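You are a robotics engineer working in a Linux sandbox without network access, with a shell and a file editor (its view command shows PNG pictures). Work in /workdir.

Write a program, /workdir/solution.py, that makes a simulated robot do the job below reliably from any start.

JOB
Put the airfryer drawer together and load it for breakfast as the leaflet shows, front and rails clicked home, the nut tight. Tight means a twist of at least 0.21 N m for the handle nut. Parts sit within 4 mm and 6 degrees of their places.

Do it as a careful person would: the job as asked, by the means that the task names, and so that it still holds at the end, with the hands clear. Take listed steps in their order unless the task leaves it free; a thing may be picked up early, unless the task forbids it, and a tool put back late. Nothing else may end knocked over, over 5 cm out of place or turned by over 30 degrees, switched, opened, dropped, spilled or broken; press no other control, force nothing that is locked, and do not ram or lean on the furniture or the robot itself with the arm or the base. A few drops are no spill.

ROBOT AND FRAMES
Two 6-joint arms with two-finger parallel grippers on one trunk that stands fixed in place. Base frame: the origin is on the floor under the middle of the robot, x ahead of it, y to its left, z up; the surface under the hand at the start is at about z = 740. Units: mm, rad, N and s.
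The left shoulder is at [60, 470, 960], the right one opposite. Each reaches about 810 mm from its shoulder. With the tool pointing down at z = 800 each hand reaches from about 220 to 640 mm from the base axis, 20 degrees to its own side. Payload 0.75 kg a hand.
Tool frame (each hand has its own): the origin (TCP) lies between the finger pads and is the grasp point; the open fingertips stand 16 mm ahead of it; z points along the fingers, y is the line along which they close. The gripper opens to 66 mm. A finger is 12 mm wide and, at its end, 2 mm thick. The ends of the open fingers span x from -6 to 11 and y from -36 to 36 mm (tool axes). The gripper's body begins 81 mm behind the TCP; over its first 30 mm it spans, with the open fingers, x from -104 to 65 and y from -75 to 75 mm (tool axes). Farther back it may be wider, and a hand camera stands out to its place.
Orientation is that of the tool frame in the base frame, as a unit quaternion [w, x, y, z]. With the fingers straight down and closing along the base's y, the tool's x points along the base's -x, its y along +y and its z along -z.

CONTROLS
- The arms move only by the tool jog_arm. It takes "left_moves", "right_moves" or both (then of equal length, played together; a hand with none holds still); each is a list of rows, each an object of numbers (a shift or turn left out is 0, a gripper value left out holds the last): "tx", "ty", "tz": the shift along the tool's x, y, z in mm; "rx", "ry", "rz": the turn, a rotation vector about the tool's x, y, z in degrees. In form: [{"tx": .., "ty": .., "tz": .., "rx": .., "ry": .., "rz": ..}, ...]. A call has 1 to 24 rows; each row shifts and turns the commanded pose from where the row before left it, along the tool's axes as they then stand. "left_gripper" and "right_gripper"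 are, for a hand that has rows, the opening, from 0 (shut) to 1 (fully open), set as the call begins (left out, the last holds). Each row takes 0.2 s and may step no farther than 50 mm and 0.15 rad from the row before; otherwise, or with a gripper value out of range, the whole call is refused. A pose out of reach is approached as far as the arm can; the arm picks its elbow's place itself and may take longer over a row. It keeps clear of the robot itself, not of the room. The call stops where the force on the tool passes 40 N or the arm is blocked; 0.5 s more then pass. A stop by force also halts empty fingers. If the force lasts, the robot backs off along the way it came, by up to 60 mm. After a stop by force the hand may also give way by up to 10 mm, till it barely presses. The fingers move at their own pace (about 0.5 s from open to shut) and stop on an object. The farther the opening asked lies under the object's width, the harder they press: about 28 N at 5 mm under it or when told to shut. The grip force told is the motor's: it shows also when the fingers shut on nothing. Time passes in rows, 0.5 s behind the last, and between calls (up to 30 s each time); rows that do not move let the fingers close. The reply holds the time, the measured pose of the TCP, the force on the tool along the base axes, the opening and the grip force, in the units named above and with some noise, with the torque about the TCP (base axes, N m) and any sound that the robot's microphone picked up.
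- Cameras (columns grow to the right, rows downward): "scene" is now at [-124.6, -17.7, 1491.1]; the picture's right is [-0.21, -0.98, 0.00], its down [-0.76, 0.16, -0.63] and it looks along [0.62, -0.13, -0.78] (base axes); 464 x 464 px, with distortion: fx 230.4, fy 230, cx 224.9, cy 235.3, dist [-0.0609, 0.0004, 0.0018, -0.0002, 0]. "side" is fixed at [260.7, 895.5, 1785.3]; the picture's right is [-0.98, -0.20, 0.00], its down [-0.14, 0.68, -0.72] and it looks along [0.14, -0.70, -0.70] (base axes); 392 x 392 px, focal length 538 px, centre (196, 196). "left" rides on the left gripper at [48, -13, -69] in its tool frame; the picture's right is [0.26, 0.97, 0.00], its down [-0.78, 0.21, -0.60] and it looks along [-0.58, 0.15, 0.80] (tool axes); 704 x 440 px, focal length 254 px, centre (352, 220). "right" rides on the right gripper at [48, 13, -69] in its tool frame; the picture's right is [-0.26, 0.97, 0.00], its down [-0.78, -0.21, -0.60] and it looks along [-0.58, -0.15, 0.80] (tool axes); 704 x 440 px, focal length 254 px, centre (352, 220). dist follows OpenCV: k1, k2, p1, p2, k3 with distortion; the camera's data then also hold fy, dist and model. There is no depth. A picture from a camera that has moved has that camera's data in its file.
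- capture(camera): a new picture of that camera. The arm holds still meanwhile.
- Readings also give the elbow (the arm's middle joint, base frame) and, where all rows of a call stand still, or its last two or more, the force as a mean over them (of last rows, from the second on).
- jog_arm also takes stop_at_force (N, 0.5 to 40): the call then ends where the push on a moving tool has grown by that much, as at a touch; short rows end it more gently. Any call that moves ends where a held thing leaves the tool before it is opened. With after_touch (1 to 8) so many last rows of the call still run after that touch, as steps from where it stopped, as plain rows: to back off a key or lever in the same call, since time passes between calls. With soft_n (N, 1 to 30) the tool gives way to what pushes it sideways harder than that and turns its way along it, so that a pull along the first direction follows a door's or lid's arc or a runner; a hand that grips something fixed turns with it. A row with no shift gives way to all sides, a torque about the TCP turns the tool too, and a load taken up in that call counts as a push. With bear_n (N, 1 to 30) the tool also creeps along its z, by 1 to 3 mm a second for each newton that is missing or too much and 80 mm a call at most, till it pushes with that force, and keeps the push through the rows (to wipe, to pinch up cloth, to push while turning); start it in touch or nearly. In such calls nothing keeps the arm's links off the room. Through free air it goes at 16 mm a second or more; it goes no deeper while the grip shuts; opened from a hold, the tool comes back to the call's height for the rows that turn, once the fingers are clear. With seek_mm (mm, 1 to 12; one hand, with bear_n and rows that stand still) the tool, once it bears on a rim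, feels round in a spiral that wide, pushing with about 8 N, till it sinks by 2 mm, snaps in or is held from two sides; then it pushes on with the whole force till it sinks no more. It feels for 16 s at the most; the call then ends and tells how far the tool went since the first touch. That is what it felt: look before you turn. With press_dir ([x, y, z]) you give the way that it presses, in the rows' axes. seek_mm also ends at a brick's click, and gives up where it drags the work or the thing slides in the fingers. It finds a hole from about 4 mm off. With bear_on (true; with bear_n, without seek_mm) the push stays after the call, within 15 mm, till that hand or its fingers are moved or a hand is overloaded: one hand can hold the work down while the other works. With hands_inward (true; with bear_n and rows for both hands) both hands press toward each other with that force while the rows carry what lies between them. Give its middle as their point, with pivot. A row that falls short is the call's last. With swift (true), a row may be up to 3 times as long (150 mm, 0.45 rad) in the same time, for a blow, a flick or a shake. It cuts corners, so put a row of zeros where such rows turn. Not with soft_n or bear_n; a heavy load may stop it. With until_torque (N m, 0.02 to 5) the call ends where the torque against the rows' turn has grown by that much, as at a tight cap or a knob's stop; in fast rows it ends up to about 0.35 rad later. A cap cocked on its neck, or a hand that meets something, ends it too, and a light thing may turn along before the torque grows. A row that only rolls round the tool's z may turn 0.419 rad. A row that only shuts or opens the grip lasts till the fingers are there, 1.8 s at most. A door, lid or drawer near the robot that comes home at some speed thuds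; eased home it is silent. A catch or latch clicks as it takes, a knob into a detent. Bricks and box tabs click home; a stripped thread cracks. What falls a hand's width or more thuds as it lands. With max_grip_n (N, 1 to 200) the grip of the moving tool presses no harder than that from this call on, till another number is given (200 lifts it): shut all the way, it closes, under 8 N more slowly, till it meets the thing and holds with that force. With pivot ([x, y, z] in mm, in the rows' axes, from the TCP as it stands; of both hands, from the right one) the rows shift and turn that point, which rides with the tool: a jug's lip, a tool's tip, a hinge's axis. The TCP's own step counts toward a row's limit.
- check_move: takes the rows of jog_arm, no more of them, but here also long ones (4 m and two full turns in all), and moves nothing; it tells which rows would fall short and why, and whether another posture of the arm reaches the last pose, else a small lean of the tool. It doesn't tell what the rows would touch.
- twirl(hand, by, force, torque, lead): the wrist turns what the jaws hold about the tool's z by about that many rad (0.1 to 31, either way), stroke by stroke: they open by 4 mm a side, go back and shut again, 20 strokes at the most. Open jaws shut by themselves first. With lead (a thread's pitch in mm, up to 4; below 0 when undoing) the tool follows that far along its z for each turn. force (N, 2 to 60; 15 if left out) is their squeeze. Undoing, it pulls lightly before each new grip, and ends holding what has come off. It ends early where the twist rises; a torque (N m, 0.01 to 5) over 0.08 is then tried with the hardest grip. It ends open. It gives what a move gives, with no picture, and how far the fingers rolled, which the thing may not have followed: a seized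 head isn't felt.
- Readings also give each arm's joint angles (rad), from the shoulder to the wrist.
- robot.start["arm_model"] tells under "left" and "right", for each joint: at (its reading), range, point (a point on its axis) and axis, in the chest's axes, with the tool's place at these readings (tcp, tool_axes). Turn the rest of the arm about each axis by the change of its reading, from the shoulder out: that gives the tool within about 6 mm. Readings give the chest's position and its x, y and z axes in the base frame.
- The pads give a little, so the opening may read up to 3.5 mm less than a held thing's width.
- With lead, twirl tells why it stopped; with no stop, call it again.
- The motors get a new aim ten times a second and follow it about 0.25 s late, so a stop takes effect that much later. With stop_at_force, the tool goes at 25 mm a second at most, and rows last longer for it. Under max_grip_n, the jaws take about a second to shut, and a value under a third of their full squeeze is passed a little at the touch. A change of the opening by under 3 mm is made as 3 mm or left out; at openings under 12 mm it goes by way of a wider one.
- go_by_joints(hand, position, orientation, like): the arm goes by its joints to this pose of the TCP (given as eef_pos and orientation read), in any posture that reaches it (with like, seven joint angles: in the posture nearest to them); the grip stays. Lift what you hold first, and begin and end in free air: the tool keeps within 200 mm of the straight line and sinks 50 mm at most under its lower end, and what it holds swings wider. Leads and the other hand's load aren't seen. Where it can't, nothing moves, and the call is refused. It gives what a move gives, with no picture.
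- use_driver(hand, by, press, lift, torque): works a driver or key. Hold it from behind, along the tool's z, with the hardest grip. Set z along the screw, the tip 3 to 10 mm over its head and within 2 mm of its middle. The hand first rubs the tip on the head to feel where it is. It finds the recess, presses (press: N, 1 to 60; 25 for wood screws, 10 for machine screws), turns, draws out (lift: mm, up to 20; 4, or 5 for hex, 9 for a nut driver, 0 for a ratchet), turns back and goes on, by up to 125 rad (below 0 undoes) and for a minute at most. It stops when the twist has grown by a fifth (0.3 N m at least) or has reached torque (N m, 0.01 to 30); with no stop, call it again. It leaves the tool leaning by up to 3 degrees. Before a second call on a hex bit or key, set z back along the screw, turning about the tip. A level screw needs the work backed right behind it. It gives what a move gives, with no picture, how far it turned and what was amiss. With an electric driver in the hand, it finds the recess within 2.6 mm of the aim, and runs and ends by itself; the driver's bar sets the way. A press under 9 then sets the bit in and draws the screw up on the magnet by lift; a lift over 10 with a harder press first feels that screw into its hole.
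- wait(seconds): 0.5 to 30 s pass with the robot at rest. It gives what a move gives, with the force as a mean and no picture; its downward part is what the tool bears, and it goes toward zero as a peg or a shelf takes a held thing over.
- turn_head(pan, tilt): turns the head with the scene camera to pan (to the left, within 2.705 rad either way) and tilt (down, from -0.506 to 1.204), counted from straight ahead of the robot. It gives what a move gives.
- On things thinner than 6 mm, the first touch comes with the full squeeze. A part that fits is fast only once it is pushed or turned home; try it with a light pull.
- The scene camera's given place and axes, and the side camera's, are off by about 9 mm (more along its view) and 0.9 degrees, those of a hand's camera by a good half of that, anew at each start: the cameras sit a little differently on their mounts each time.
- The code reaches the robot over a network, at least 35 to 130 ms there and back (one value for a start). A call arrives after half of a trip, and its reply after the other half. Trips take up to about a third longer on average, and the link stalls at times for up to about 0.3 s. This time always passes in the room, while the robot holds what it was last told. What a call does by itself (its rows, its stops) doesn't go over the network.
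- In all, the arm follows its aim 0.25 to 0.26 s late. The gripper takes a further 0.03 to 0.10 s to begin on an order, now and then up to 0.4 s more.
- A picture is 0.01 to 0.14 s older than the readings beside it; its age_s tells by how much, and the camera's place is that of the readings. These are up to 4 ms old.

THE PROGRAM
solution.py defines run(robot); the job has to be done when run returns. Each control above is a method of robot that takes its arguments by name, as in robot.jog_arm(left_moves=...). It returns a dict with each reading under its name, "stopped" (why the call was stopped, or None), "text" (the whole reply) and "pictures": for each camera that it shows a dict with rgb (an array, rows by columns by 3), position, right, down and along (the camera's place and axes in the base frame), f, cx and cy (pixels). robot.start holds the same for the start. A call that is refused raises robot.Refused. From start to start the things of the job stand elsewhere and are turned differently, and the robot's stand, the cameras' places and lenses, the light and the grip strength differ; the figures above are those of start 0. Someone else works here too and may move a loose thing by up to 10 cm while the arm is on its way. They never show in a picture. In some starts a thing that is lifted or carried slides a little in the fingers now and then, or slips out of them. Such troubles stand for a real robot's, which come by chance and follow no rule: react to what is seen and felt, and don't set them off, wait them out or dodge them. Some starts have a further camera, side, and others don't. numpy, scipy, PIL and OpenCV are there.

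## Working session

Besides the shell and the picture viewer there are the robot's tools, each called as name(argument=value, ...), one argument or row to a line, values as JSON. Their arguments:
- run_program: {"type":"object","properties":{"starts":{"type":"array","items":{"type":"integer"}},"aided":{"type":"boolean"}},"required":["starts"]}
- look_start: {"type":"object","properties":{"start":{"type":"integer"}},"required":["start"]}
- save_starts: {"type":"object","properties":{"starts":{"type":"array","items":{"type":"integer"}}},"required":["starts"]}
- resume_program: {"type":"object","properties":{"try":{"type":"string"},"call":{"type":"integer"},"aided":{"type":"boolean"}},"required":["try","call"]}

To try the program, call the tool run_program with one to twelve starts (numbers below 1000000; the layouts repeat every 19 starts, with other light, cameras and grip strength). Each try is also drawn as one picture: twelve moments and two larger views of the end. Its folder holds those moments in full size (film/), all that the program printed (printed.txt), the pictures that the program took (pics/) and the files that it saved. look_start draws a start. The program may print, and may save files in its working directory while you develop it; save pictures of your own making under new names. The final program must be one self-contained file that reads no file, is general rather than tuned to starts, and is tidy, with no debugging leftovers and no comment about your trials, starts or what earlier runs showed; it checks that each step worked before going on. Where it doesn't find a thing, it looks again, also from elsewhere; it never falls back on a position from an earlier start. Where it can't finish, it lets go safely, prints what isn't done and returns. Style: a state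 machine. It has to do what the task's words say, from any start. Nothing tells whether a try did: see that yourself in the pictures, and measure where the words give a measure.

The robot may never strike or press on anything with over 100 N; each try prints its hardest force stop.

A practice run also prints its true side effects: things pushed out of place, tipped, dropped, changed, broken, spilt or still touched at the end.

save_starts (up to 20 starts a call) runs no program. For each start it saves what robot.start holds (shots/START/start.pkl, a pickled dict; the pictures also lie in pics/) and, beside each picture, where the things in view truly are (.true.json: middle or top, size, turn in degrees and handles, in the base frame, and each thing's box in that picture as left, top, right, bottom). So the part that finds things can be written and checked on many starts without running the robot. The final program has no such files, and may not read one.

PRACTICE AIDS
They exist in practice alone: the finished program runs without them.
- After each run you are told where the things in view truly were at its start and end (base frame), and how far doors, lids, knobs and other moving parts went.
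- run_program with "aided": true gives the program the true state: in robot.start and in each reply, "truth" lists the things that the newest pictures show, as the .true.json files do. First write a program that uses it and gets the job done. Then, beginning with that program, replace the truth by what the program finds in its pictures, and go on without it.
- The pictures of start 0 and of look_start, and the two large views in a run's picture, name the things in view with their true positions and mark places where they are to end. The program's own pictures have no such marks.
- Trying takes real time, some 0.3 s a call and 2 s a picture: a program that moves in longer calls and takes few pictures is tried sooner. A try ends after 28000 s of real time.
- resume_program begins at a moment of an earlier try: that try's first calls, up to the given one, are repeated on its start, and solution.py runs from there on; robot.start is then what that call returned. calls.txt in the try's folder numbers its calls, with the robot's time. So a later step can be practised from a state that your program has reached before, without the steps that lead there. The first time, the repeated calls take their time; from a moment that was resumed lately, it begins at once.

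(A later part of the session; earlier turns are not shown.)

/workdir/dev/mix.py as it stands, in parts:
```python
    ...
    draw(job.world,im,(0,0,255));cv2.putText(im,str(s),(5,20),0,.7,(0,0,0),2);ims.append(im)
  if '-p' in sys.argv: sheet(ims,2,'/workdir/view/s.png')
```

run_program(
  starts=[1012,1013,1014,1015,1016,1017,1018,1019,1020,1021,1022,1023],
)

```text
start 1012: the program ran to its end; ended at 1975 s after 1145 calls; force stops 0; side effects: none; picture: runs/067_start1012/film.png
truly, at the start (base frame, mm): fryer pan middle [538.0, -15.0, 789.0], turned 178.0 degrees; drawer handle middle [437.0, -258.0, 757.0], turned -4.0 degrees; crisper plate middle [570.0, 361.0, 769.0], turned -29.0 degrees; teal egg mould middle [466.0, 156.0, 768.0], turned -66.0 degrees; orange egg mould middle [325.0, 323.0, 768.0], turned 121.0 degrees; orange egg mould middle [401.0, 306.0, 768.0], turned -91.0 degrees; teal egg mould middle [402.0, 386.0, 768.0], turned -91.0 degrees; sausage spit middle [476.0, -304.0, 763.0], turned -91.0 degrees; sausage spit middle [475.0, -344.0, 763.0], turned -91.0 degrees; sausage spit middle [475.0, -384.0, 763.0], turned -91.0 degrees; sausage spit middle [474.0, -424.0, 763.0], turned -91.0 degrees; drawer front middle [541.0, -204.0, 790.0], turned -91.0 degrees; handle nut middle [330.0, -175.0, 755.0], turned 89.0 degrees; notched rail middle [408.0, 1.0, 761.0], turned -91.0 degrees; notched rail middle [343.0, 5.0, 753.0], turned -90.0 degrees; white kitchen board middle [482.0, -20.0, 755.0], turned -91.0 degrees
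truly, at the end (base frame, mm): fryer pan middle [440.0, -74.0, 789.0], turned -45.0 degrees; drawer handle middle [550.0, -185.0, 812.0], turned -48.0 degrees; crisper plate middle [432.0, -64.0, 777.0], turned -46.0 degrees; teal egg mould middle [426.0, -7.0, 772.0], turned 157.0 degrees; orange egg mould middle [375.0, -57.0, 772.0], turned 168.0 degrees; orange egg mould middle [489.0, -71.0, 772.0], turned 107.0 degrees; teal egg mould middle [438.0, -122.0, 772.0], turned -16.0 degrees; sausage spit middle [476.0, -304.0, 763.0], turned -91.0 degrees; sausage spit middle [475.0, -344.0, 763.0], turned -91.0 degrees; sausage spit middle [475.0, -384.0, 763.0], turned -91.0 degrees; sausage spit middle [475.0, -425.0, 763.0], turned 89.0 degrees; drawer front middle [517.0, -152.0, 800.0], turned -45.0 degrees; handle nut middle [526.0, -160.0, 829.0], turned 144.0 degrees; notched rail middle [546.0, -480.0, 751.0], turned -175.0 degrees; notched rail middle [488.0, -10.0, 827.0], turned 134.0 degrees
fetch: the rail has left the fingers
fetch: the rail is no longer before the fingers
fetch: the fingers are held up beside the rail
fetch: the fingers did not get the rail
decide: there is no way to put the rail in
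decide: there is no way to put the rail in
decide: there is no way to put the rail in
decide: there is no way to put the rail in
decide: there is no way to put the rail in
decide: there is no way to put the rail in
decide: there is no way to put the rail in
Not done: rail, spit, spit, spit, spit

start 1013: the program ran to its end; ended at 2021 s after 1173 calls; force stops 0; side effects: none; picture: runs/067_start1013/film.png
truly, at the start (base frame, mm): fryer pan middle [558.0, -153.0, 789.0], turned -86.0 degrees; drawer handle middle [404.0, -287.0, 757.0], turned -89.0 degrees; crisper plate middle [584.0, 121.0, 773.0], turned 152.0 degrees; teal egg mould middle [393.0, 85.0, 768.0], turned -9.0 degrees; orange egg mould middle [326.0, 31.0, 768.0], turned -97.0 degrees; orange egg mould middle [459.0, 333.0, 766.0], turned -20.0 degrees; teal egg mould middle [520.0, 368.0, 760.0], turned -153.0 degrees; sausage spit middle [477.0, -410.0, 763.0], turned -89.0 degrees; sausage spit middle [478.0, -450.0, 763.0], turned -89.0 degrees; sausage spit middle [478.0, -490.0, 763.0], turned -89.0 degrees; sausage spit middle [479.0, -530.0, 763.0], turned -89.0 degrees; drawer front middle [539.0, -309.0, 790.0], turned -89.0 degrees; handle nut middle [355.0, -296.0, 755.0], turned 78.0 degrees; notched rail middle [401.0, -107.0, 761.0], turned -89.0 degrees; notched rail middle [349.0, -108.0, 761.0], turned -89.0 degrees; white kitchen board middle [476.0, -126.0, 755.0], turned -89.0 degrees
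truly, at the end (base frame, mm): fryer pan middle [413.0, -50.0, 789.0], turned -66.0 degrees; drawer handle middle [477.0, -192.0, 812.0], turned -65.0 degrees; crisper plate middle [409.0, -41.0, 777.0], turned 114.0 degrees; teal egg mould middle [424.0, 15.0, 772.0], turned -21.0 degrees; orange egg mould middle [460.0, -67.0, 772.0], turned -177.0 degrees; orange egg mould middle [358.0, -14.0, 772.0], turned -179.0 degrees; teal egg mould middle [394.0, -96.0, 772.0], turned -135.0 degrees; sausage spit middle [379.0, 13.0, 832.0], turned -66.0 degrees; sausage spit middle [396.0, -22.0, 832.0], turned -66.0 degrees; sausage spit middle [412.0, -59.0, 832.0], turned -66.0 degrees; sausage spit middle [428.0, -97.0, 832.0], turned -66.0 degrees; drawer front middle [457.0, -150.0, 800.0], turned -66.0 degrees; handle nut middle [462.0, -161.0, 829.0], turned -82.0 degrees; notched rail middle [480.0, -7.0, 827.0], turned -66.0 degrees; notched rail middle [337.0, -71.0, 827.0], turned -66.0 degrees
The drawer is put together and loaded.

start 1014: the program ran to its end; ended at 2114 s after 1315 calls; force stops 0; side effects: none; picture: runs/067_start1014/film.png
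truly, at the start (base frame, mm): fryer pan middle [590.0, -210.0, 789.0], turned -163.0 degrees; drawer handle middle [415.0, -330.0, 757.0], turned -90.0 degrees; crisper plate middle [623.0, 112.0, 769.0], turned -105.0 degrees; teal egg mould middle [386.0, 294.0, 765.0], turned -38.0 degrees; orange egg mould middle [315.0, 60.0, 766.0], turned 121.0 degrees; orange egg mould middle [485.0, 294.0, 765.0], turned -70.0 degrees; teal egg mould middle [407.0, 151.0, 768.0], turned -33.0 degrees; sausage spit middle [486.0, -455.0, 763.0], turned -90.0 degrees; sausage spit middle [486.0, -495.0, 763.0], turned -90.0 degrees; sausage spit middle [486.0, -535.0, 763.0], turned -90.0 degrees; sausage spit middle [486.0, -575.0, 763.0], turned -90.0 degrees; drawer front middle [550.0, -354.0, 790.0], turned -90.0 degrees; handle nut middle [358.0, -330.0, 755.0], turned -90.0 degrees; notched rail middle [403.0, -139.0, 753.0], turned 87.0 degrees; notched rail middle [363.0, -150.0, 761.0], turned -90.0 degrees; white kitchen board middle [490.0, -170.0, 755.0], turned -90.0 degrees
truly, at the end (base frame, mm): fryer pan middle [411.0, -54.0, 789.0], turned -92.0 degrees; drawer handle middle [407.0, -210.0, 812.0], turned -94.0 degrees; crisper plate middle [412.0, -44.0, 777.0], turned -92.0 degrees; teal egg mould middle [375.0, -88.0, 772.0], turned -145.0 degrees; orange egg mould middle [377.0, 2.0, 772.0], turned 47.0 degrees; orange egg mould middle [447.0, -90.0, 772.0], turned 156.0 degrees; teal egg mould middle [449.0, 0.0, 772.0], turned -52.0 degrees; sausage spit middle [407.0, -62.0, 832.0], turned -92.0 degrees; sausage spit middle [408.0, -22.0, 832.0], turned -92.0 degrees; sausage spit middle [409.0, 18.0, 832.0], turned -92.0 degrees; sausage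 spit middle [407.0, -103.0, 832.0], turned -92.0 degrees; drawer front middle [409.0, -164.0, 800.0], turned -91.0 degrees; handle nut middle [408.0, -176.0, 829.0], turned -100.0 degrees; notched rail middle [333.0, -41.0, 827.0], turned 88.0 degrees; notched rail middle [490.0, -45.0, 827.0], turned -92.0 degrees
set_right: the right hand was stopped: stopped in row 3 (right hand): the held thing left the tool; the commanded pose is now the measured one
The drawer is put together and loaded.

start 1015: the program ran to its end; ended at 1886 s after 1112 calls; force stops 0; side effects: none; picture: runs/067_start1015/film.png
truly, at the start (base frame, mm): fryer pan middle [610.0, 56.0, 789.0], turned -102.0 degrees; drawer handle middle [351.0, -220.0, 757.0], turned 176.0 degrees; crisper plate middle [572.0, 382.0, 773.0], turned 82.0 degrees; teal egg mould middle [327.0, 328.0, 768.0], turned 30.0 degrees; orange egg mould middle [365.0, 179.0, 768.0], turned 87.0 degrees; orange egg mould middle [405.0, 341.0, 768.0], turned -91.0 degrees; teal egg mould middle [428.0, 534.0, 760.0], turned -120.0 degrees; sausage spit middle [474.0, -270.0, 763.0], turned -91.0 degrees; sausage spit middle [473.0, -310.0, 763.0], turned -91.0 degrees; sausage spit middle [472.0, -350.0, 763.0], turned -91.0 degrees; sausage spit middle [471.0, -390.0, 763.0], turned -91.0 degrees; drawer front middle [540.0, -171.0, 790.0], turned -91.0 degrees; handle nut middle [348.0, -143.0, 755.0], turned -91.0 degrees; notched rail middle [409.0, 36.0, 761.0], turned -91.0 degrees; notched rail middle [357.0, 37.0, 761.0], turned -91.0 degrees; white kitchen board middle [484.0, 15.0, 755.0], turned -91.0 degrees
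truly, at the end (base frame, mm): fryer pan middle [428.0, 1.0, 789.0], turned 174.0 degrees; drawer handle middle [273.0, 18.0, 812.0], turned 171.0 degrees; crisper plate middle [440.0, -2.0, 777.0], turned -6.0 degrees; teal egg mould middle [481.0, -42.0, 772.0], turned 146.0 degrees; orange egg mould middle [489.0, 29.0, 772.0], turned 35.0 degrees; orange egg mould middle [392.0, -33.0, 772.0], turned -35.0 degrees; teal egg mould middle [399.0, 39.0, 772.0], turned 161.0 degrees; sausage spit middle [381.0, 10.0, 832.0], turned 174.0 degrees; sausage spit middle [421.0, 6.0, 832.0], turned 174.0 degrees; sausage spit middle [460.0, 2.0, 832.0], turned 174.0 degrees; sausage spit middle [500.0, -2.0, 832.0], turned 174.0 degrees; drawer front middle [319.0, 12.0, 800.0], turned 174.0 degrees; handle nut middle [307.0, 13.0, 829.0], turned 137.0 degrees; notched rail middle [447.0, 77.0, 827.0], turned -6.0 degrees; notched rail middle [431.0, -79.0, 827.0], turned 174.0 degrees
The drawer is put together and loaded.

start 1016: the program ran to its end; ended at 1948 s after 1200 calls; force stops 0; side effects: none; picture: runs/067_start1016/film.png
truly, at the start (base frame, mm): fryer pan middle [614.0, -111.0, 789.0], turned 108.0 degrees; drawer handle middle [348.0, -358.0, 757.0], turned -1.0 degrees; crisper plate middle [639.0, 199.0, 769.0], turned -99.0 degrees; teal egg mould middle [441.0, 40.0, 768.0], turned 4.0 degrees; orange egg mould middle [332.0, 278.0, 768.0], turned 92.0 degrees; orange egg mould middle [503.0, 308.0, 768.0], turned 113.0 degrees; teal egg mould middle [431.0, 299.0, 768.0], turned 75.0 degrees; sausage spit middle [486.0, -405.0, 763.0], turned -90.0 degrees; sausage spit middle [486.0, -445.0, 763.0], turned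 -90.0 degrees; sausage spit middle [486.0, -485.0, 763.0], turned -90.0 degrees; sausage spit middle [486.0, -525.0, 763.0], turned -90.0 degrees; drawer front middle [550.0, -304.0, 790.0], turned -90.0 degrees; handle nut middle [358.0, -280.0, 755.0], turned -90.0 degrees; notched rail middle [415.0, -100.0, 761.0], turned -90.0 degrees; notched rail middle [365.0, -82.0, 753.0], turned 76.0 degrees; white kitchen board middle [490.0, -120.0, 755.0], turned -90.0 degrees
truly, at the end (base frame, mm): fryer pan middle [424.0, -20.0, 789.0], turned -76.0 degrees; drawer handle middle [461.0, -172.0, 812.0], turned -80.0 degrees; crisper plate middle [421.0, -10.0, 777.0], turned -76.0 degrees; teal egg mould middle [445.0, 42.0, 772.0], turned -135.0 degrees; orange egg mould middle [375.0, 24.0, 772.0], turned 92.0 degrees; orange egg mould middle [467.0, -46.0, 772.0], turned -2.0 degrees; teal egg mould middle [397.0, -63.0, 772.0], turned 74.0 degrees; sausage spit middle [412.0, 10.0, 832.0], turned -76.0 degrees; sausage spit middle [422.0, -29.0, 832.0], turned -76.0 degrees; sausage spit middle [402.0, 49.0, 832.0], turned -76.0 degrees; sausage spit middle [431.0, -67.0, 832.0], turned -76.0 degrees; drawer front middle [451.0, -126.0, 800.0], turned -76.0 degrees; handle nut middle [454.0, -137.0, 829.0], turned -51.0 degrees; notched rail middle [345.0, -28.0, 827.0], turned -76.0 degrees; notched rail middle [497.0, 11.0, 827.0], turned 104.0 degrees
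push_home: the rail did not click home
insert: the spit does not come into line with its seat
The drawer is put together and loaded.

start 1017: the program ran to its end; ended at 1959 s after 1168 calls; force stops 0; side effects: none; picture: runs/067_start1017/film.png
truly, at the start (base frame, mm): fryer pan middle [545.0, -69.0, 789.0], turned 60.0 degrees; drawer handle middle [265.0, -385.0, 754.0], turned 91.0 degrees; crisper plate middle [534.0, 286.0, 773.0], turned -49.0 degrees; teal egg mould middle [277.0, 139.0, 768.0], turned 36.0 degrees; orange egg mould middle [404.0, 125.0, 768.0], turned 133.0 degrees; orange egg mould middle [355.0, 255.0, 768.0], turned -90.0 degrees; teal egg mould middle [354.0, 377.0, 768.0], turned 105.0 degrees; sausage spit middle [436.0, -355.0, 763.0], turned -90.0 degrees; sausage spit middle [436.0, -395.0, 763.0], turned -90.0 degrees; sausage spit middle [436.0, -435.0, 763.0], turned -90.0 degrees; sausage spit middle [436.0, -475.0, 763.0], turned -90.0 degrees; drawer front middle [500.0, -254.0, 790.0], turned -90.0 degrees; handle nut middle [294.0, -215.0, 755.0], turned -100.0 degrees; notched rail middle [365.0, -50.0, 761.0], turned -90.0 degrees; notched rail middle [313.0, -50.0, 761.0], turned -90.0 degrees; white kitchen board middle [440.0, -70.0, 755.0], turned -90.0 degrees
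truly, at the end (base frame, mm): fryer pan middle [393.0, -22.0, 789.0], turned -51.0 degrees; drawer handle middle [490.0, -145.0, 812.0], turned -55.0 degrees; crisper plate middle [387.0, -14.0, 777.0], turned -51.0 degrees; teal egg mould middle [387.0, 44.0, 772.0], turned -1.0 degrees; orange egg mould middle [331.0, -1.0, 772.0], turned 85.0 degrees; orange egg mould middle [444.0, -27.0, 772.0], turned -150.0 degrees; teal egg mould middle [387.0, -71.0, 772.0], turned 127.0 degrees; sausage spit middle [345.0, 32.0, 832.0], turned -51.0 degrees; sausage spit middle [396.0, -30.0, 832.0], turned -51.0 degrees; sausage spit middle [370.0, 0.0, 832.0], turned -51.0 degrees; sausage spit middle [421.0, -61.0, 832.0], turned -51.0 degrees; drawer front middle [462.0, -108.0, 800.0], turned -51.0 degrees; handle nut middle [469.0, -117.0, 829.0], turned 138.0 degrees; notched rail middle [448.0, 36.0, 827.0], turned -51.0 degrees; notched rail middle [325.0, -62.0, 827.0], turned -51.0 degrees
drag: the fingers are held up beside the pan
fetch: the orange mould is no longer before the fingers
fetch: the fingers did not get the handle
The drawer is put together and loaded.

start 1018: the program ran to its end; ended at 2158 s after 1238 calls; force stops 2, the hardest at 49 N; side effects: none; picture: runs/067_start1018/film.png
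truly, at the start (base frame, mm): fryer pan middle [579.0, -33.0, 789.0], turned 72.0 degrees; drawer handle middle [410.0, -162.0, 757.0], turned -77.0 degrees; crisper plate middle [605.0, 207.0, 769.0], turned -7.0 degrees; teal egg mould middle [315.0, 184.0, 766.0], turned -6.0 degrees; orange egg mould middle [313.0, 411.0, 765.0], turned -103.0 degrees; orange egg mould middle [491.0, 523.0, 760.0], turned -116.0 degrees; teal egg mould middle [439.0, 396.0, 768.0], turned -94.0 degrees; sausage spit middle [486.0, -305.0, 763.0], turned -90.0 degrees; sausage spit middle [486.0, -345.0, 763.0], turned -90.0 degrees; sausage spit middle [486.0, -385.0, 763.0], turned -90.0 degrees; sausage spit middle [486.0, -425.0, 763.0], turned -90.0 degrees; drawer front middle [550.0, -204.0, 790.0], turned -90.0 degrees; handle nut middle [358.0, -180.0, 755.0], turned -90.0 degrees; notched rail middle [433.0, 11.0, 753.0], turned 97.0 degrees; notched rail middle [363.0, 0.0, 761.0], turned -90.0 degrees; white kitchen board middle [490.0, -20.0, 755.0], turned -90.0 degrees
truly, at the end (base frame, mm): fryer pan middle [415.0, 5.0, 789.0], turned 172.0 degrees; drawer handle middle [260.0, 26.0, 812.0], turned 173.0 degrees; crisper plate middle [427.0, 3.0, 777.0], turned -8.0 degrees; teal egg mould middle [467.0, -39.0, 772.0], turned 101.0 degrees; orange egg mould middle [377.0, -27.0, 772.0], turned -75.0 degrees; orange egg mould middle [477.0, 32.0, 772.0], turned 148.0 degrees; teal egg mould middle [387.0, 45.0, 772.0], turned -179.0 degrees; sausage spit middle [446.0, 6.0, 832.0], turned 172.0 degrees; sausage spit middle [368.0, 17.0, 832.0], turned 172.0 degrees; sausage spit middle [407.0, 12.0, 832.0], turned 172.0 degrees; sausage spit middle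 [486.0, -1.0, 832.0], turned 172.0 degrees; drawer front middle [306.0, 20.0, 800.0], turned 172.0 degrees; handle nut middle [294.0, 22.0, 828.0], turned 176.0 degrees; notched rail middle [415.0, -74.0, 827.0], turned -8.0 degrees; notched rail middle [437.0, 81.0, 827.0], turned 172.0 degrees
fetch: the front is no longer before the fingers
fetch: the right hand was stopped: stopped in row 8 (right hand): the force on the tool passed its limit at 47 N (the readings are from after the stop); the commanded pose is now the measured one
fetch: the right hand was stopped: stopped in row 8 (right hand): the force on the tool passed its limit at 49 N (the readings are from after the stop); the commanded pose is now the measured one
The drawer is put together and loaded.

start 1019: the program ran to its end; ended at 1833 s after 1041 calls; force stops 0; side effects: none; picture: runs/067_start1019/film.png
truly, at the start (base frame, mm): fryer pan middle [541.0, 19.0, 789.0], turned -177.0 degrees; drawer handle middle [370.0, -171.0, 757.0], turned -91.0 degrees; crisper plate middle [554.0, 221.0, 769.0], turned -9.0 degrees; teal egg mould middle [328.0, 142.0, 768.0], turned 63.0 degrees; orange egg mould middle [301.0, 223.0, 768.0], turned -25.0 degrees; orange egg mould middle [495.0, 402.0, 768.0], turned 163.0 degrees; teal egg mould middle [356.0, 320.0, 768.0], turned 120.0 degrees; sausage spit middle [440.0, -297.0, 763.0], turned -91.0 degrees; sausage spit middle [439.0, -337.0, 763.0], turned -91.0 degrees; sausage spit middle [439.0, -377.0, 763.0], turned -91.0 degrees; sausage spit middle [438.0, -417.0, 763.0], turned -91.0 degrees; drawer front middle [504.0, -197.0, 790.0], turned -91.0 degrees; handle nut middle [313.0, -171.0, 755.0], turned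 -91.0 degrees; notched rail middle [371.0, 9.0, 761.0], turned -91.0 degrees; notched rail middle [319.0, 9.0, 761.0], turned -91.0 degrees; white kitchen board middle [446.0, -12.0, 755.0], turned -91.0 degrees
truly, at the end (base frame, mm): fryer pan middle [379.0, -11.0, 789.0], turned 164.0 degrees; drawer handle middle [230.0, 32.0, 812.0], turned 164.0 degrees; crisper plate middle [391.0, -15.0, 777.0], turned -16.0 degrees; teal egg mould middle [424.0, -62.0, 772.0], turned 40.0 degrees; orange egg mould middle [338.0, -37.0, 772.0], turned -43.0 degrees; orange egg mould middle [444.0, 7.0, 772.0], turned 84.0 degrees; teal egg mould middle [358.0, 33.0, 772.0], turned 87.0 degrees; sausage spit middle [372.0, -4.0, 832.0], turned 164.0 degrees; sausage spit middle [411.0, -14.0, 832.0], turned 164.0 degrees; sausage spit middle [450.0, -25.0, 832.0], turned 164.0 degrees; sausage spit middle [335.0, 6.0, 832.0], turned 164.0 degrees; drawer front middle [274.0, 20.0, 800.0], turned 164.0 degrees; handle nut middle [263.0, 23.0, 828.0], turned 153.0 degrees; notched rail middle [412.0, 62.0, 827.0], turned -16.0 degrees; notched rail middle [369.0, -89.0, 827.0], turned 164.0 degrees
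fetch: the teal mould is no longer before the fingers
The drawer is put together and loaded.

start 1020: the program ran to its end; ended at 1828 s after 1141 calls; force stops 0; side effects: none; picture: runs/067_start1020/film.png
truly, at the start (base frame, mm): fryer pan middle [600.0, -137.0, 789.0], turned 168.0 degrees; drawer handle middle [415.0, -280.0, 757.0], turned -90.0 degrees; crisper plate middle [630.0, 116.0, 769.0], turned -106.0 degrees; teal egg mould middle [336.0, 220.0, 768.0], turned 70.0 degrees; orange egg mould middle [408.0, 70.0, 768.0], turned 82.0 degrees; orange egg mould middle [407.0, 349.0, 764.0], turned -180.0 degrees; teal egg mould middle [483.0, 289.0, 768.0], turned -96.0 degrees; sausage spit middle [486.0, -405.0, 763.0], turned -90.0 degrees; sausage spit middle [486.0, -445.0, 763.0], turned -90.0 degrees; sausage spit middle [486.0, -485.0, 763.0], turned -90.0 degrees; sausage spit middle [486.0, -525.0, 763.0], turned -90.0 degrees; drawer front middle [550.0, -304.0, 790.0], turned -90.0 degrees; handle nut middle [366.0, -261.0, 755.0], turned 171.0 degrees; notched rail middle [415.0, -100.0, 761.0], turned -90.0 degrees; notched rail middle [363.0, -100.0, 761.0], turned -90.0 degrees; white kitchen board middle [490.0, -120.0, 755.0], turned -90.0 degrees
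truly, at the end (base frame, mm): fryer pan middle [430.0, -24.0, 789.0], turned -80.0 degrees; drawer handle middle [456.0, -178.0, 812.0], turned -83.0 degrees; crisper plate middle [428.0, -13.0, 777.0], turned -79.0 degrees; teal egg mould middle [456.0, 38.0, 772.0], turned -3.0 degrees; orange egg mould middle [385.0, 25.0, 772.0], turned 63.0 degrees; orange egg mould middle [472.0, -50.0, 772.0], turned 43.0 degrees; teal egg mould middle [401.0, -63.0, 772.0], turned -114.0 degrees; sausage spit middle [412.0, 46.0, 832.0], turned -80.0 degrees; sausage spit middle [428.0, -32.0, 832.0], turned -80.0 degrees; sausage spit middle [419.0, 7.0, 832.0], turned -80.0 degrees; sausage spit middle [435.0, -71.0, 832.0], turned -80.0 degrees; drawer front middle [449.0, -131.0, 800.0], turned -80.0 degrees; handle nut middle [451.0, -143.0, 829.0], turned 161.0 degrees; notched rail middle [505.0, 2.0, 827.0], turned -79.0 degrees; notched rail middle [350.0, -26.0, 827.0], turned -80.0 degrees
fit_in: the right hand was stopped on its way: stopped in row 7 (right hand): the held thing left the tool; the commanded pose is now the measured one
recover: the spit has left the fingers
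The drawer is put together and loaded.

start 1021: the program ran to its end; ended at 1877 s after 1169 calls; force stops 0; side effects: none; picture: runs/067_start1021/film.png
truly, at the start (base frame, mm): fryer pan middle [629.0, -145.0, 789.0], turned -89.0 degrees; drawer handle middle [326.0, -423.0, 757.0], turned -52.0 degrees; crisper plate middle [551.0, 189.0, 773.0], turned 61.0 degrees; teal egg mould middle [338.0, 88.0, 768.0], turned 131.0 degrees; orange egg mould middle [335.0, 186.0, 768.0], turned -38.0 degrees; orange egg mould middle [532.0, 384.0, 760.0], turned 96.0 degrees; teal egg mould middle [405.0, 285.0, 768.0], turned -90.0 degrees; sausage spit middle [486.0, -405.0, 763.0], turned -90.0 degrees; sausage spit middle [486.0, -445.0, 763.0], turned -90.0 degrees; sausage spit middle [486.0, -485.0, 763.0], turned -90.0 degrees; sausage spit middle [486.0, -525.0, 763.0], turned -90.0 degrees; drawer front middle [550.0, -304.0, 790.0], turned -90.0 degrees; handle nut middle [358.0, -280.0, 755.0], turned -90.0 degrees; notched rail middle [415.0, -100.0, 761.0], turned -90.0 degrees; notched rail middle [363.0, -100.0, 761.0], turned -90.0 degrees; white kitchen board middle [490.0, -120.0, 755.0], turned -90.0 degrees
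truly, at the end (base frame, mm): fryer pan middle [440.0, -46.0, 789.0], turned -73.0 degrees; drawer handle middle [488.0, -195.0, 812.0], turned -71.0 degrees; crisper plate middle [436.0, -34.0, 777.0], turned -73.0 degrees; teal egg mould middle [457.0, 19.0, 772.0], turned 146.0 degrees; orange egg mould middle [388.0, -2.0, 772.0], turned -63.0 degrees; orange egg mould middle [484.0, -67.0, 772.0], turned -38.0 degrees; teal egg mould middle [415.0, -88.0, 772.0], turned -54.0 degrees; sausage spit middle [438.0, -55.0, 832.0], turned -73.0 degrees; sausage spit middle [415.0, 22.0, 832.0], turned -73.0 degrees; sausage spit middle [451.0, -93.0, 832.0], turned -73.0 degrees; sausage spit middle [426.0, -17.0, 832.0], turned -73.0 degrees; drawer front middle [473.0, -151.0, 800.0], turned -73.0 degrees; handle nut middle [476.0, -162.0, 829.0], turned -49.0 degrees; notched rail middle [362.0, -59.0, 827.0], turned -73.0 degrees; notched rail middle [511.0, -12.0, 827.0], turned -72.0 degrees
The drawer is put together and loaded.

start 1022: the program ran to its end; ended at 2207 s after 1356 calls; force stops 0; side effects: none; picture: runs/067_start1022/film.png
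truly, at the start (base frame, mm): fryer pan middle [572.0, -29.0, 789.0], turned 77.0 degrees; drawer handle middle [305.0, -166.0, 749.0], turned 97.0 degrees; crisper plate middle [590.0, 236.0, 773.0], turned -151.0 degrees; teal egg mould middle [341.0, 111.0, 768.0], turned -32.0 degrees; orange egg mould middle [357.0, 200.0, 768.0], turned 21.0 degrees; orange egg mould middle [397.0, 288.0, 768.0], turned -88.0 degrees; teal egg mould middle [444.0, 409.0, 768.0], turned 59.0 degrees; sausage spit middle [495.0, -319.0, 763.0], turned -88.0 degrees; sausage spit middle [496.0, -359.0, 763.0], turned -88.0 degrees; sausage spit middle [498.0, -399.0, 763.0], turned -88.0 degrees; sausage spit middle [499.0, -439.0, 763.0], turned -88.0 degrees; drawer front middle [556.0, -217.0, 790.0], turned -88.0 degrees; handle nut middle [369.0, -216.0, 755.0], turned -102.0 degrees; notched rail middle [416.0, -17.0, 761.0], turned -88.0 degrees; notched rail middle [364.0, -18.0, 761.0], turned -88.0 degrees; white kitchen board middle [491.0, -35.0, 755.0], turned -88.0 degrees
truly, at the end (base frame, mm): fryer pan middle [412.0, 7.0, 789.0], turned 162.0 degrees; drawer handle middle [262.0, 55.0, 812.0], turned 162.0 degrees; crisper plate middle [425.0, 2.0, 777.0], turned 161.0 degrees; teal egg mould middle [393.0, 50.0, 772.0], turned -20.0 degrees; orange egg mould middle [479.0, 22.0, 772.0], turned -43.0 degrees; orange egg mould middle [370.0, -18.0, 772.0], turned -37.0 degrees; teal egg mould middle [456.0, -46.0, 772.0], turned 130.0 degrees; sausage spit middle [481.0, -11.0, 832.0], turned 162.0 degrees; sausage spit middle [443.0, 1.0, 832.0], turned 162.0 degrees; sausage spit middle [368.0, 27.0, 832.0], turned 162.0 degrees; sausage spit middle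 [406.0, 15.0, 832.0], turned 162.0 degrees; drawer front middle [308.0, 41.0, 800.0], turned 161.0 degrees; handle nut middle [296.0, 45.0, 828.0], turned -15.0 degrees; notched rail middle [447.0, 78.0, 827.0], turned 162.0 degrees; notched rail middle [398.0, -71.0, 827.0], turned 162.0 degrees
check: the spit does not sit in its place
The drawer is put together and loaded.

start 1023: the program ran to its end; ended at 2239 s after 1365 calls; force stops 0; side effects: none; picture: runs/067_start1023/film.png
truly, at the start (base frame, mm): fryer pan middle [623.0, 130.0, 789.0], turned -88.0 degrees; drawer handle middle [344.0, -271.0, 757.0], turned -70.0 degrees; crisper plate middle [557.0, 341.0, 773.0], turned -89.0 degrees; teal egg mould middle [369.0, 229.0, 768.0], turned 3.0 degrees; orange egg mould middle [305.0, 411.0, 765.0], turned 9.0 degrees; orange egg mould middle [400.0, 403.0, 768.0], turned -89.0 degrees; teal egg mould middle [515.0, 483.0, 768.0], turned -18.0 degrees; sausage spit middle [494.0, -205.0, 763.0], turned -89.0 degrees; sausage spit middle [495.0, -245.0, 763.0], turned -89.0 degrees; sausage spit middle [495.0, -285.0, 763.0], turned -89.0 degrees; sausage spit middle [496.0, -325.0, 763.0], turned -89.0 degrees; drawer front middle [545.0, -58.0, 772.0], turned 14.0 degrees; handle nut middle [363.0, -83.0, 755.0], turned -89.0 degrees; notched rail middle [411.0, 43.0, 753.0], turned -102.0 degrees; notched rail middle [365.0, 97.0, 761.0], turned -89.0 degrees; white kitchen board middle [492.0, 80.0, 755.0], turned -89.0 degrees
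truly, at the end (base frame, mm): fryer pan middle [423.0, -17.0, 789.0], turned 150.0 degrees; drawer handle middle [288.0, 63.0, 812.0], turned 146.0 degrees; crisper plate middle [433.0, -23.0, 777.0], turned -30.0 degrees; teal egg mould middle [454.0, -77.0, 772.0], turned 98.0 degrees; orange egg mould middle [376.0, -32.0, 772.0], turned 97.0 degrees; orange egg mould middle [491.0, -15.0, 772.0], turned -174.0 degrees; teal egg mould middle [412.0, 30.0, 772.0], turned -94.0 degrees; sausage spit middle [487.0, -49.0, 832.0], turned 150.0 degrees; sausage spit middle [384.0, 12.0, 832.0], turned 149.0 degrees; sausage spit middle [452.0, -29.0, 832.0], turned 150.0 degrees; sausage spit middle [418.0, -8.0, 832.0], turned 149.0 degrees; drawer front middle [328.0, 38.0, 800.0], turned 150.0 degrees; handle nut middle [318.0, 44.0, 829.0], turned -142.0 degrees; notched rail middle [393.0, -91.0, 827.0], turned -30.0 degrees; notched rail middle [472.0, 45.0, 827.0], turned -30.0 degrees
fetch: the left hand was stopped in lifting: stopped in row 6 (left hand): the held thing left the tool; the commanded pose is now the measured one
recover: the front has left the fingers
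fetch: the left hand was stopped in lifting: stopped in row 8 (left hand): the held thing left the tool; the commanded pose is now the measured one
recover: the front has left the fingers
The drawer is put together and loaded.
```

```bash
cd /workdir; ls runs/067_start1012 | head -20; ls runs/067_start1012/pics | wc -l; head -c 600 runs/067_start1012/calls.txt; grep -n "PLACES" -A3 dev/t_log.py | head -12; grep -rl "truly" runs/067_start1013 | head
```

```text
calls.txt
film
film.png
pics
printed.txt
solution.py
560
1 8.4 s jog_arm
2 9.3 s go_by_joints
3 13.9 s jog_arm
4 14.8 s go_by_joints
5 15.8 s jog_arm
6 15.9 s capture
7 17.4 s jog_arm
8 17.6 s capture
9 18.6 s jog_arm
10 18.7 s capture
11 20.1 s jog_arm
12 20.3 s capture
13 20.4 s capture
14 28.0 s jog_arm
15 28.2 s capture
16 34.1 s jog_arm
17 34.2 s capture
18 38.6 s jog_arm
19 38.7 s capture
20 45.6 s jog_arm
21 47.8 s jog_arm
22 48.0 s capture
23 54.8 s jog_arm
24 59.0 s jog_arm
25 64.0 s jog_arm
26 64.2 s capture
27 68.9 s jog_arm
28 69.0 s capture
29 73.1 s jog_arm
30 73.2 s capture
31 79.7 s jog_arm
32 81.9 s jog_arm
33 82.0 s capture
34 87.699:PLACES={'drawer front':[(121.3,0,52,0)],'drawer handle':[(168.5,0,64,0)],'handle nut':[(133,0,81,None)],'crisper plate':[(0,0,28.5,180)],'teal egg mould':[(-45,36,23.5,None),(45,-36,23.5,None)],'orange egg mould':[(45,36,23.5,None),(-45,-36,23.5,None)],'notched rail':[(0,78.5,79,180),(0,-78.5,79,180)],'sausage spit':[(x,-4.5,84,0) for x in(-60,-20,20,60)]}
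100-def judge_truth(truth):
101-    pan=[t for t in truth if t['name']=='fryer pan']
102-    if not pan: return 'no pan'
--
105:        if t['name'] in PLACES:
106:            c=apply(inv(P),t['centre']);p=min(PLACES[t['name']],key=lambda p:np.linalg.norm(c-p[:3]));d=c-p[:3];n+=1
107-            dy=0 if p[3] is None else wrap(t['yaw']-pan[0]['yaw'],p[3] or 360);tl=t['tilt']*('spit' not in t['name']);worst=max(worst,np.linalg.norm(d))
108-            if np.linalg.norm(d)>2.9 or abs(dy)>4 or tl>3: out.append(f"{t['name'].split()[-1]}{np.round(d).astype(int)}y{dy:.0f}t{tl}")
109-    return f'{n}/14 seen, worst {worst:.1f} '+' '.join(out[:5])
runs/067_start1013/solution.py
```

View /workdir/runs/067_start1012/film.png

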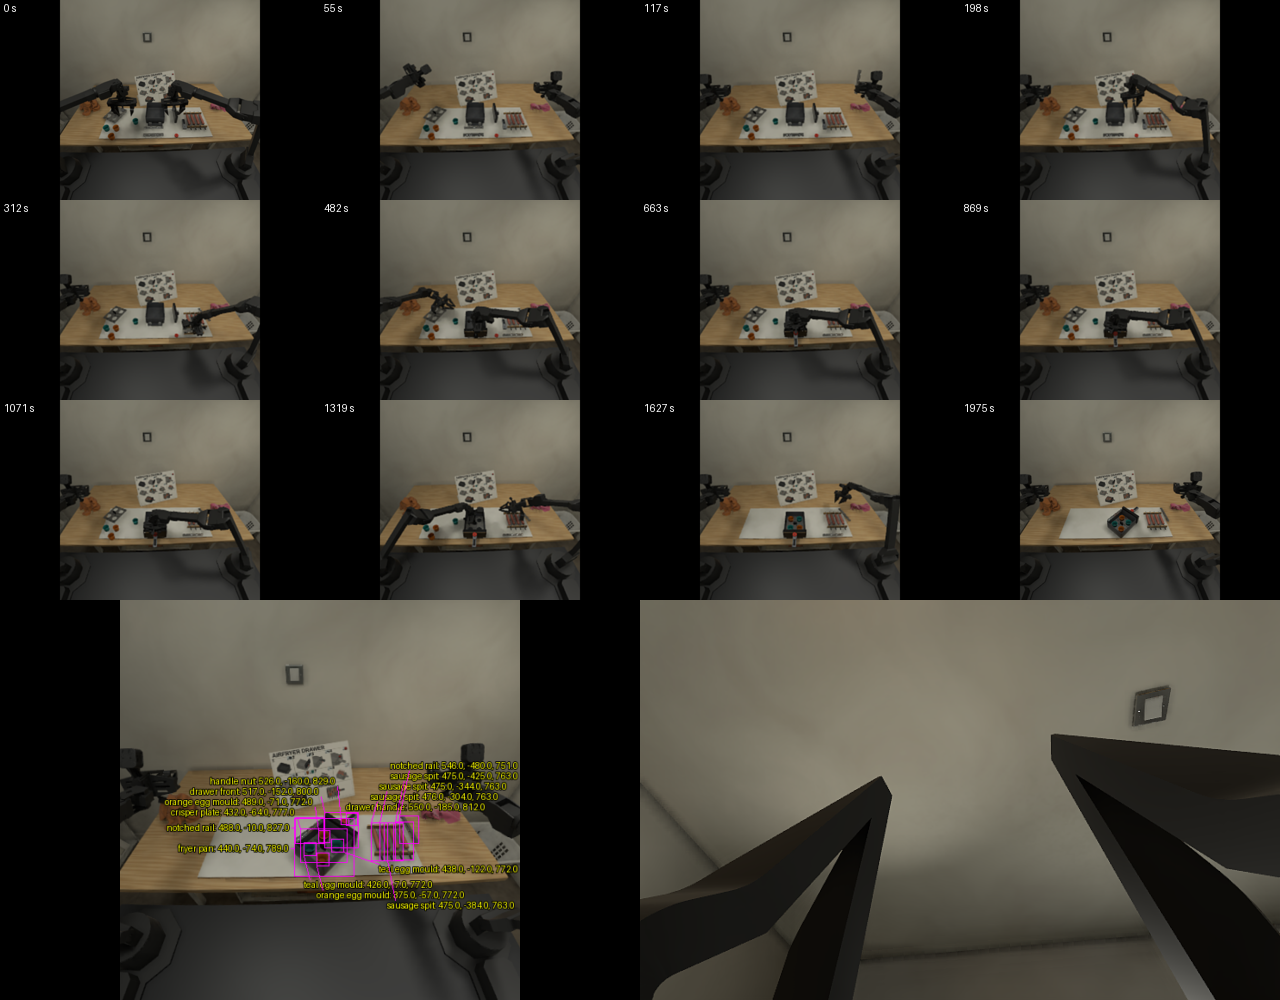

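```bash
cd /workdir/runs/067_start1012; cat printed.txt | cut -c1-100; ls pics | grep png | tail -75 | tr '\n' ' '; awk '$2>1560' calls.txt | awk '{printf "%s:%s:%s ", $1,int($2),substr($4,1,1)}' | cut -c1-2500; cat pics/$(ls pics | grep json | tail -1)
```

```text
fetch: the rail has left the fingers
fetch: the rail is no longer before the fingers
fetch: the fingers are held up beside the rail
fetch: the fingers did not get the rail
decide: there is no way to put the rail in
decide: there is no way to put the rail in
decide: there is no way to put the rail in
decide: there is no way to put the rail in
decide: there is no way to put the rail in
decide: there is no way to put the rail in
decide: there is no way to put the rail in
Not done: rail, spit, spit, spit, spit
682_right.png 687_right.png 693_right.png 697_right.png 700_right.png 705_right.png 708_right.png 710_right.png 713_right.png 719_right.png 726_right.png 730_right.png 736_right.png 738_right.png 743_right.png 752_left.png 754_left.png 761_left.png 765_left.png 768_right.png 769_left.png 771_right.png 772_left.png 775_right.png 776_left.png 780_right.png 781_left.png 783_right.png 784_left.png 794_left.png 795_right.png 803_right.png 804_left.png 809_right.png 815_left.png 817_left.png 824_left.png 827_left.png 831_left.png 835_left.png 838_left.png 844_left.png 846_left.png 853_left.png 858_left.png 862_left.png 867_left.png 871_left.png 874_left.png 883_left.png 886_left.png 889_left.png 891_left.png 897_left.png 901_left.png 905_left.png 914_left.png 917_left.png 920_left.png 922_left.png 931_left.png 934_left.png 938_left.png 942_left.png 948_left.png 953_left.png 962_left.png 965_left.png 968_left.png 970_left.png 979_left.png 982_left.png 985_left.png 994_left.png 997_left.png 906:1561:j 907:1561:c 908:1564:j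 909:1564:c 910:1566:j 911:1567:j 912:1569:j 913:1570:j 914:1572:j 915:1574:j 916:1575:j 917:1577:j 918:1577:c 919:1583:j 920:1584:j 921:1584:c 922:1587:j 923:1589:j 924:1589:c 925:1591:j 926:1592:j 927:1593:j 928:1594:j 929:1595:j 930:1596:j 931:1597:j 932:1598:j 933:1598:c 934:1601:j 935:1603:j 936:1604:c 937:1610:j 938:1611:j 939:1616:j 940:1618:j 941:1618:c 942:1622:j 943:1627:j 944:1630:j 945:1630:c 946:1633:j 947:1633:c 948:1636:j 949:1637:j 950:1639:j 951:1641:j 952:1642:j 953:1644:j 954:1645:g 955:1647:j 956:1649:j 957:1651:j 958:1652:c 959:1655:j 960:1655:c 961:1658:j 962:1659:j 963:1660:j 964:1662:j 965:1664:j 966:1666:j 967:1667:j 968:1668:j 969:1670:j 970:1671:j 971:1676:j 972:1676:c 973:1681:j 974:1681:c 975:1689:j 976:1692:j 977:1693:j 978:1698:j 979:1702:j 980:1702:c 981:1706:j 982:1706:c 983:1707:j 984:1709:j 985:1710:j 986:1713:j 987:1714:j 988:1715:j 989:1717:j 990:1718:j 991:1718:c 992:1719:j 993:1720:c 994:1722:j 995:1723:c 996:1724:j 997:1724:c 998:1727:j 999:1727:c 1000:1729:j 1001:1732:j 1002:1737:j 1003:1739:j 1004:1740:g 1005:1745:j 1006:1747:j 1007:1747:c 1008:1755:j 1009:1756:j 1010:1757:j 1011:1762:j 1012:1766:j 1013:1766:c 1014:1769:j 1015:1770:c 1016:1771:j 1017:1773:j 1018:1775:j 1019:1776:j 1020:1776:c 1021:1778:j 1022:1778:c 1023:1780:j 1024:1780:c 1025:1782:j 1026:1782:c 1027:1784:j 1028:1784:c 1029:1786:j 1030:1786:c 1031:1788:j 1032:1788:c 1033:1789:j 1034:1790:c 1035:1791:j 1036:1791:c 1037:1794:j 1038:1794:c 1039:1796:j 1040:1796:c 1041:1798:j 1042:1798:c 1043:1800:j 1044:1800:c 1045:1802:j 1046:1802:c 1047:1804:j 1048:1804:c 1049:1805:j 1050:1806:c 1051:1808:j 1052:1808:c 1053:1809:j 1054:1810:c 1055:1811:j 1056:1814:j 1057:1819:j 1058:1820:j 1059:1826:j 1060:1827:j 1061:1827:c 1062:1831:j 1063:1835:j 1064:1835:c 1065:1839:j 1066:1839:c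 1067:1840:j 1068:1842:j 1069:1844:j 1070:1846:j 1071:1847:j 1072:1849:j 1073:1849:c 1074:1855:j 1075:1856:j 1076:1856:c 1077:1858:j 1078:1862:j 1079:1863:c 1080:1866:j 1081:1866:c 1082:1868:j 1083:1869:j 1084:1871:j 1085:1872:j 1086:1875:j 1087:1876:j 1088:1878:j 1089:1879:j 1090:1880:j 1091:1882:j 1092:1887:j 1093:1888:j 1094:1888:c 1095:1892:j 1096:1892:c 1097:1899:j 1098:1901:j 1099:1901:c 1100:1901:c 1101:1904:j 1102:1905:j 1103:1906:c 1104:1906:c 1105:1907:j 1106:1908:j 1107:1909:j 1108:1910:j 1109:1911:j 1110:1912:j 1111:1913:j 1112:1913:c 1113:1913:c 1114:1915:j 1115:1916:j 1116:1917:j 1117:1918:j 1118:1919:j 1119:1920:j 1120:1920:c 1121:1920:c 11
{"position": [435.9, 96.8, 914.2], "right": [0.9736, 0.221, 0.0573], "down": [0.1088, -0.6698, 0.7345], "along": [0.2007, -0.7089, -0.6762], "f": 254.5, "cx": 352.0, "cy": 220.0, "age_s": 0.036}
```

```bash
cd /workdir/dev; cat > sheet.py <<'EOF'
"""sheet.py tag from to [step] [cols] : contact sheet of the program's own pictures"""
import sys,glob,os,cv2,numpy as np
d=sorted(glob.glob(f'/workdir/runs/*{sys.argv[1]}'))[-1];a,b=int(sys.argv[2]),int(sys.argv[3]);st=int(sys.argv[4]) if len(sys.argv)>4 else 1;c=int(sys.argv[5]) if len(sys.argv)>5 else 4
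fs=sorted(((int(os.path.basename(f).split('_')[0]),f) for f in glob.glob(d+'/pics/*.png')));fs=[f for f in fs if a<=f[0]<=b][::st]
W=1500//c;H=W*440//704;ims=[]
for n,f in fs:
    im=(255*(cv2.resize(cv2.imread(f),(W,H),interpolation=cv2.INTER_AREA)/255.)**.7).astype(np.uint8);cv2.putText(im,os.path.basename(f)[:-4],(3,14),0,.5,(0,255,255),1);ims.append(im)
ims+=[np.zeros_like(ims[0])]*(-len(ims)%c)
cv2.imwrite('/workdir/view/s.png',np.vstack([np.hstack(ims[i:i+c]) for i in range(0,len(ims),c)]));print([n for n,_ in fs])
EOF
python3 sheet.py 067_start1012 1000 1110 1 5; ls ../runs/067_start1012/pics/*.png | sed 's/.*\///' | sort -n | tail -3
```

```text
[1002, 1007, 1009, 1020, 1022, 1034, 1036, 1042, 1044, 1054, 1056, 1058, 1060, 1062, 1070, 1076, 1078, 1083, 1085, 1087, 1089, 1091, 1093, 1095, 1097, 1099, 1101, 1103, 1105, 1107, 1109]
1205_right.png
1207_right.png
1209_right.png
```

View /workdir/view/s.png

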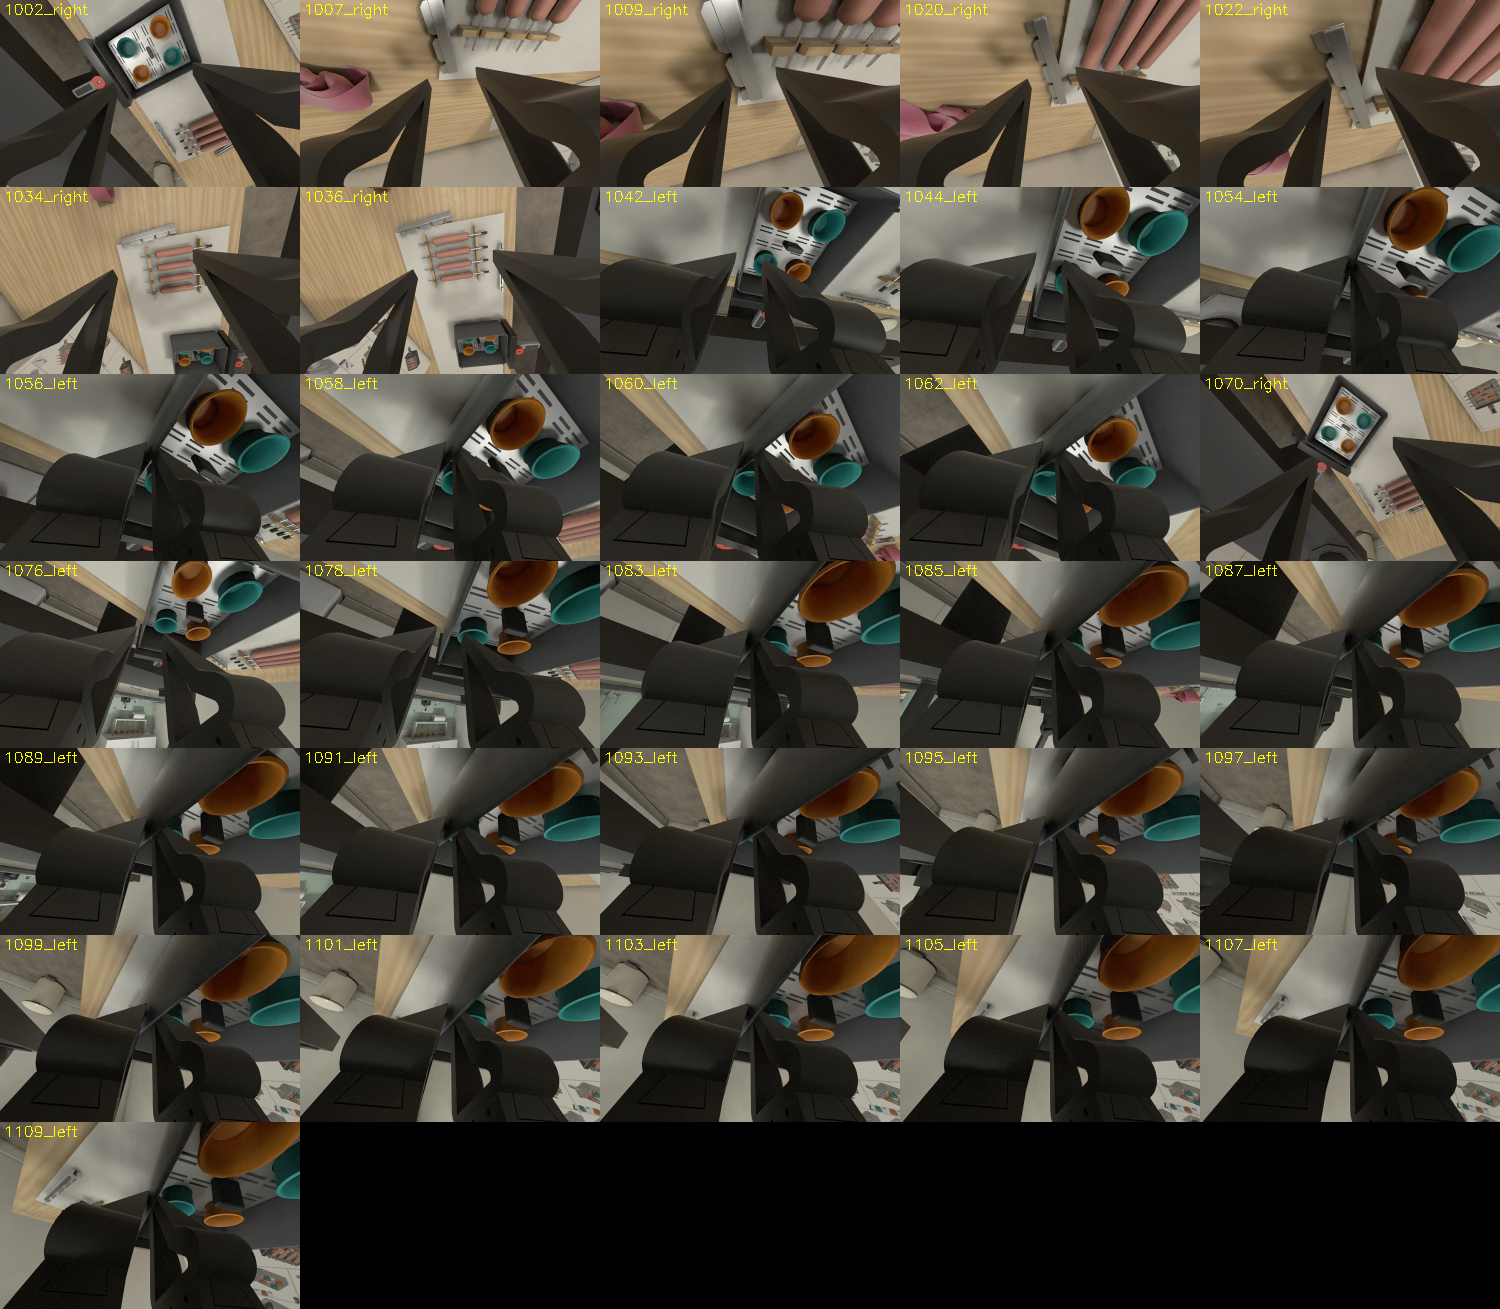

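```bash
cd /workdir/dev; python3 sheet.py 067_start1012 34 90 1 4
```

```text
[34, 36, 39, 43, 47, 50, 61, 69, 77, 82, 85, 87]
```

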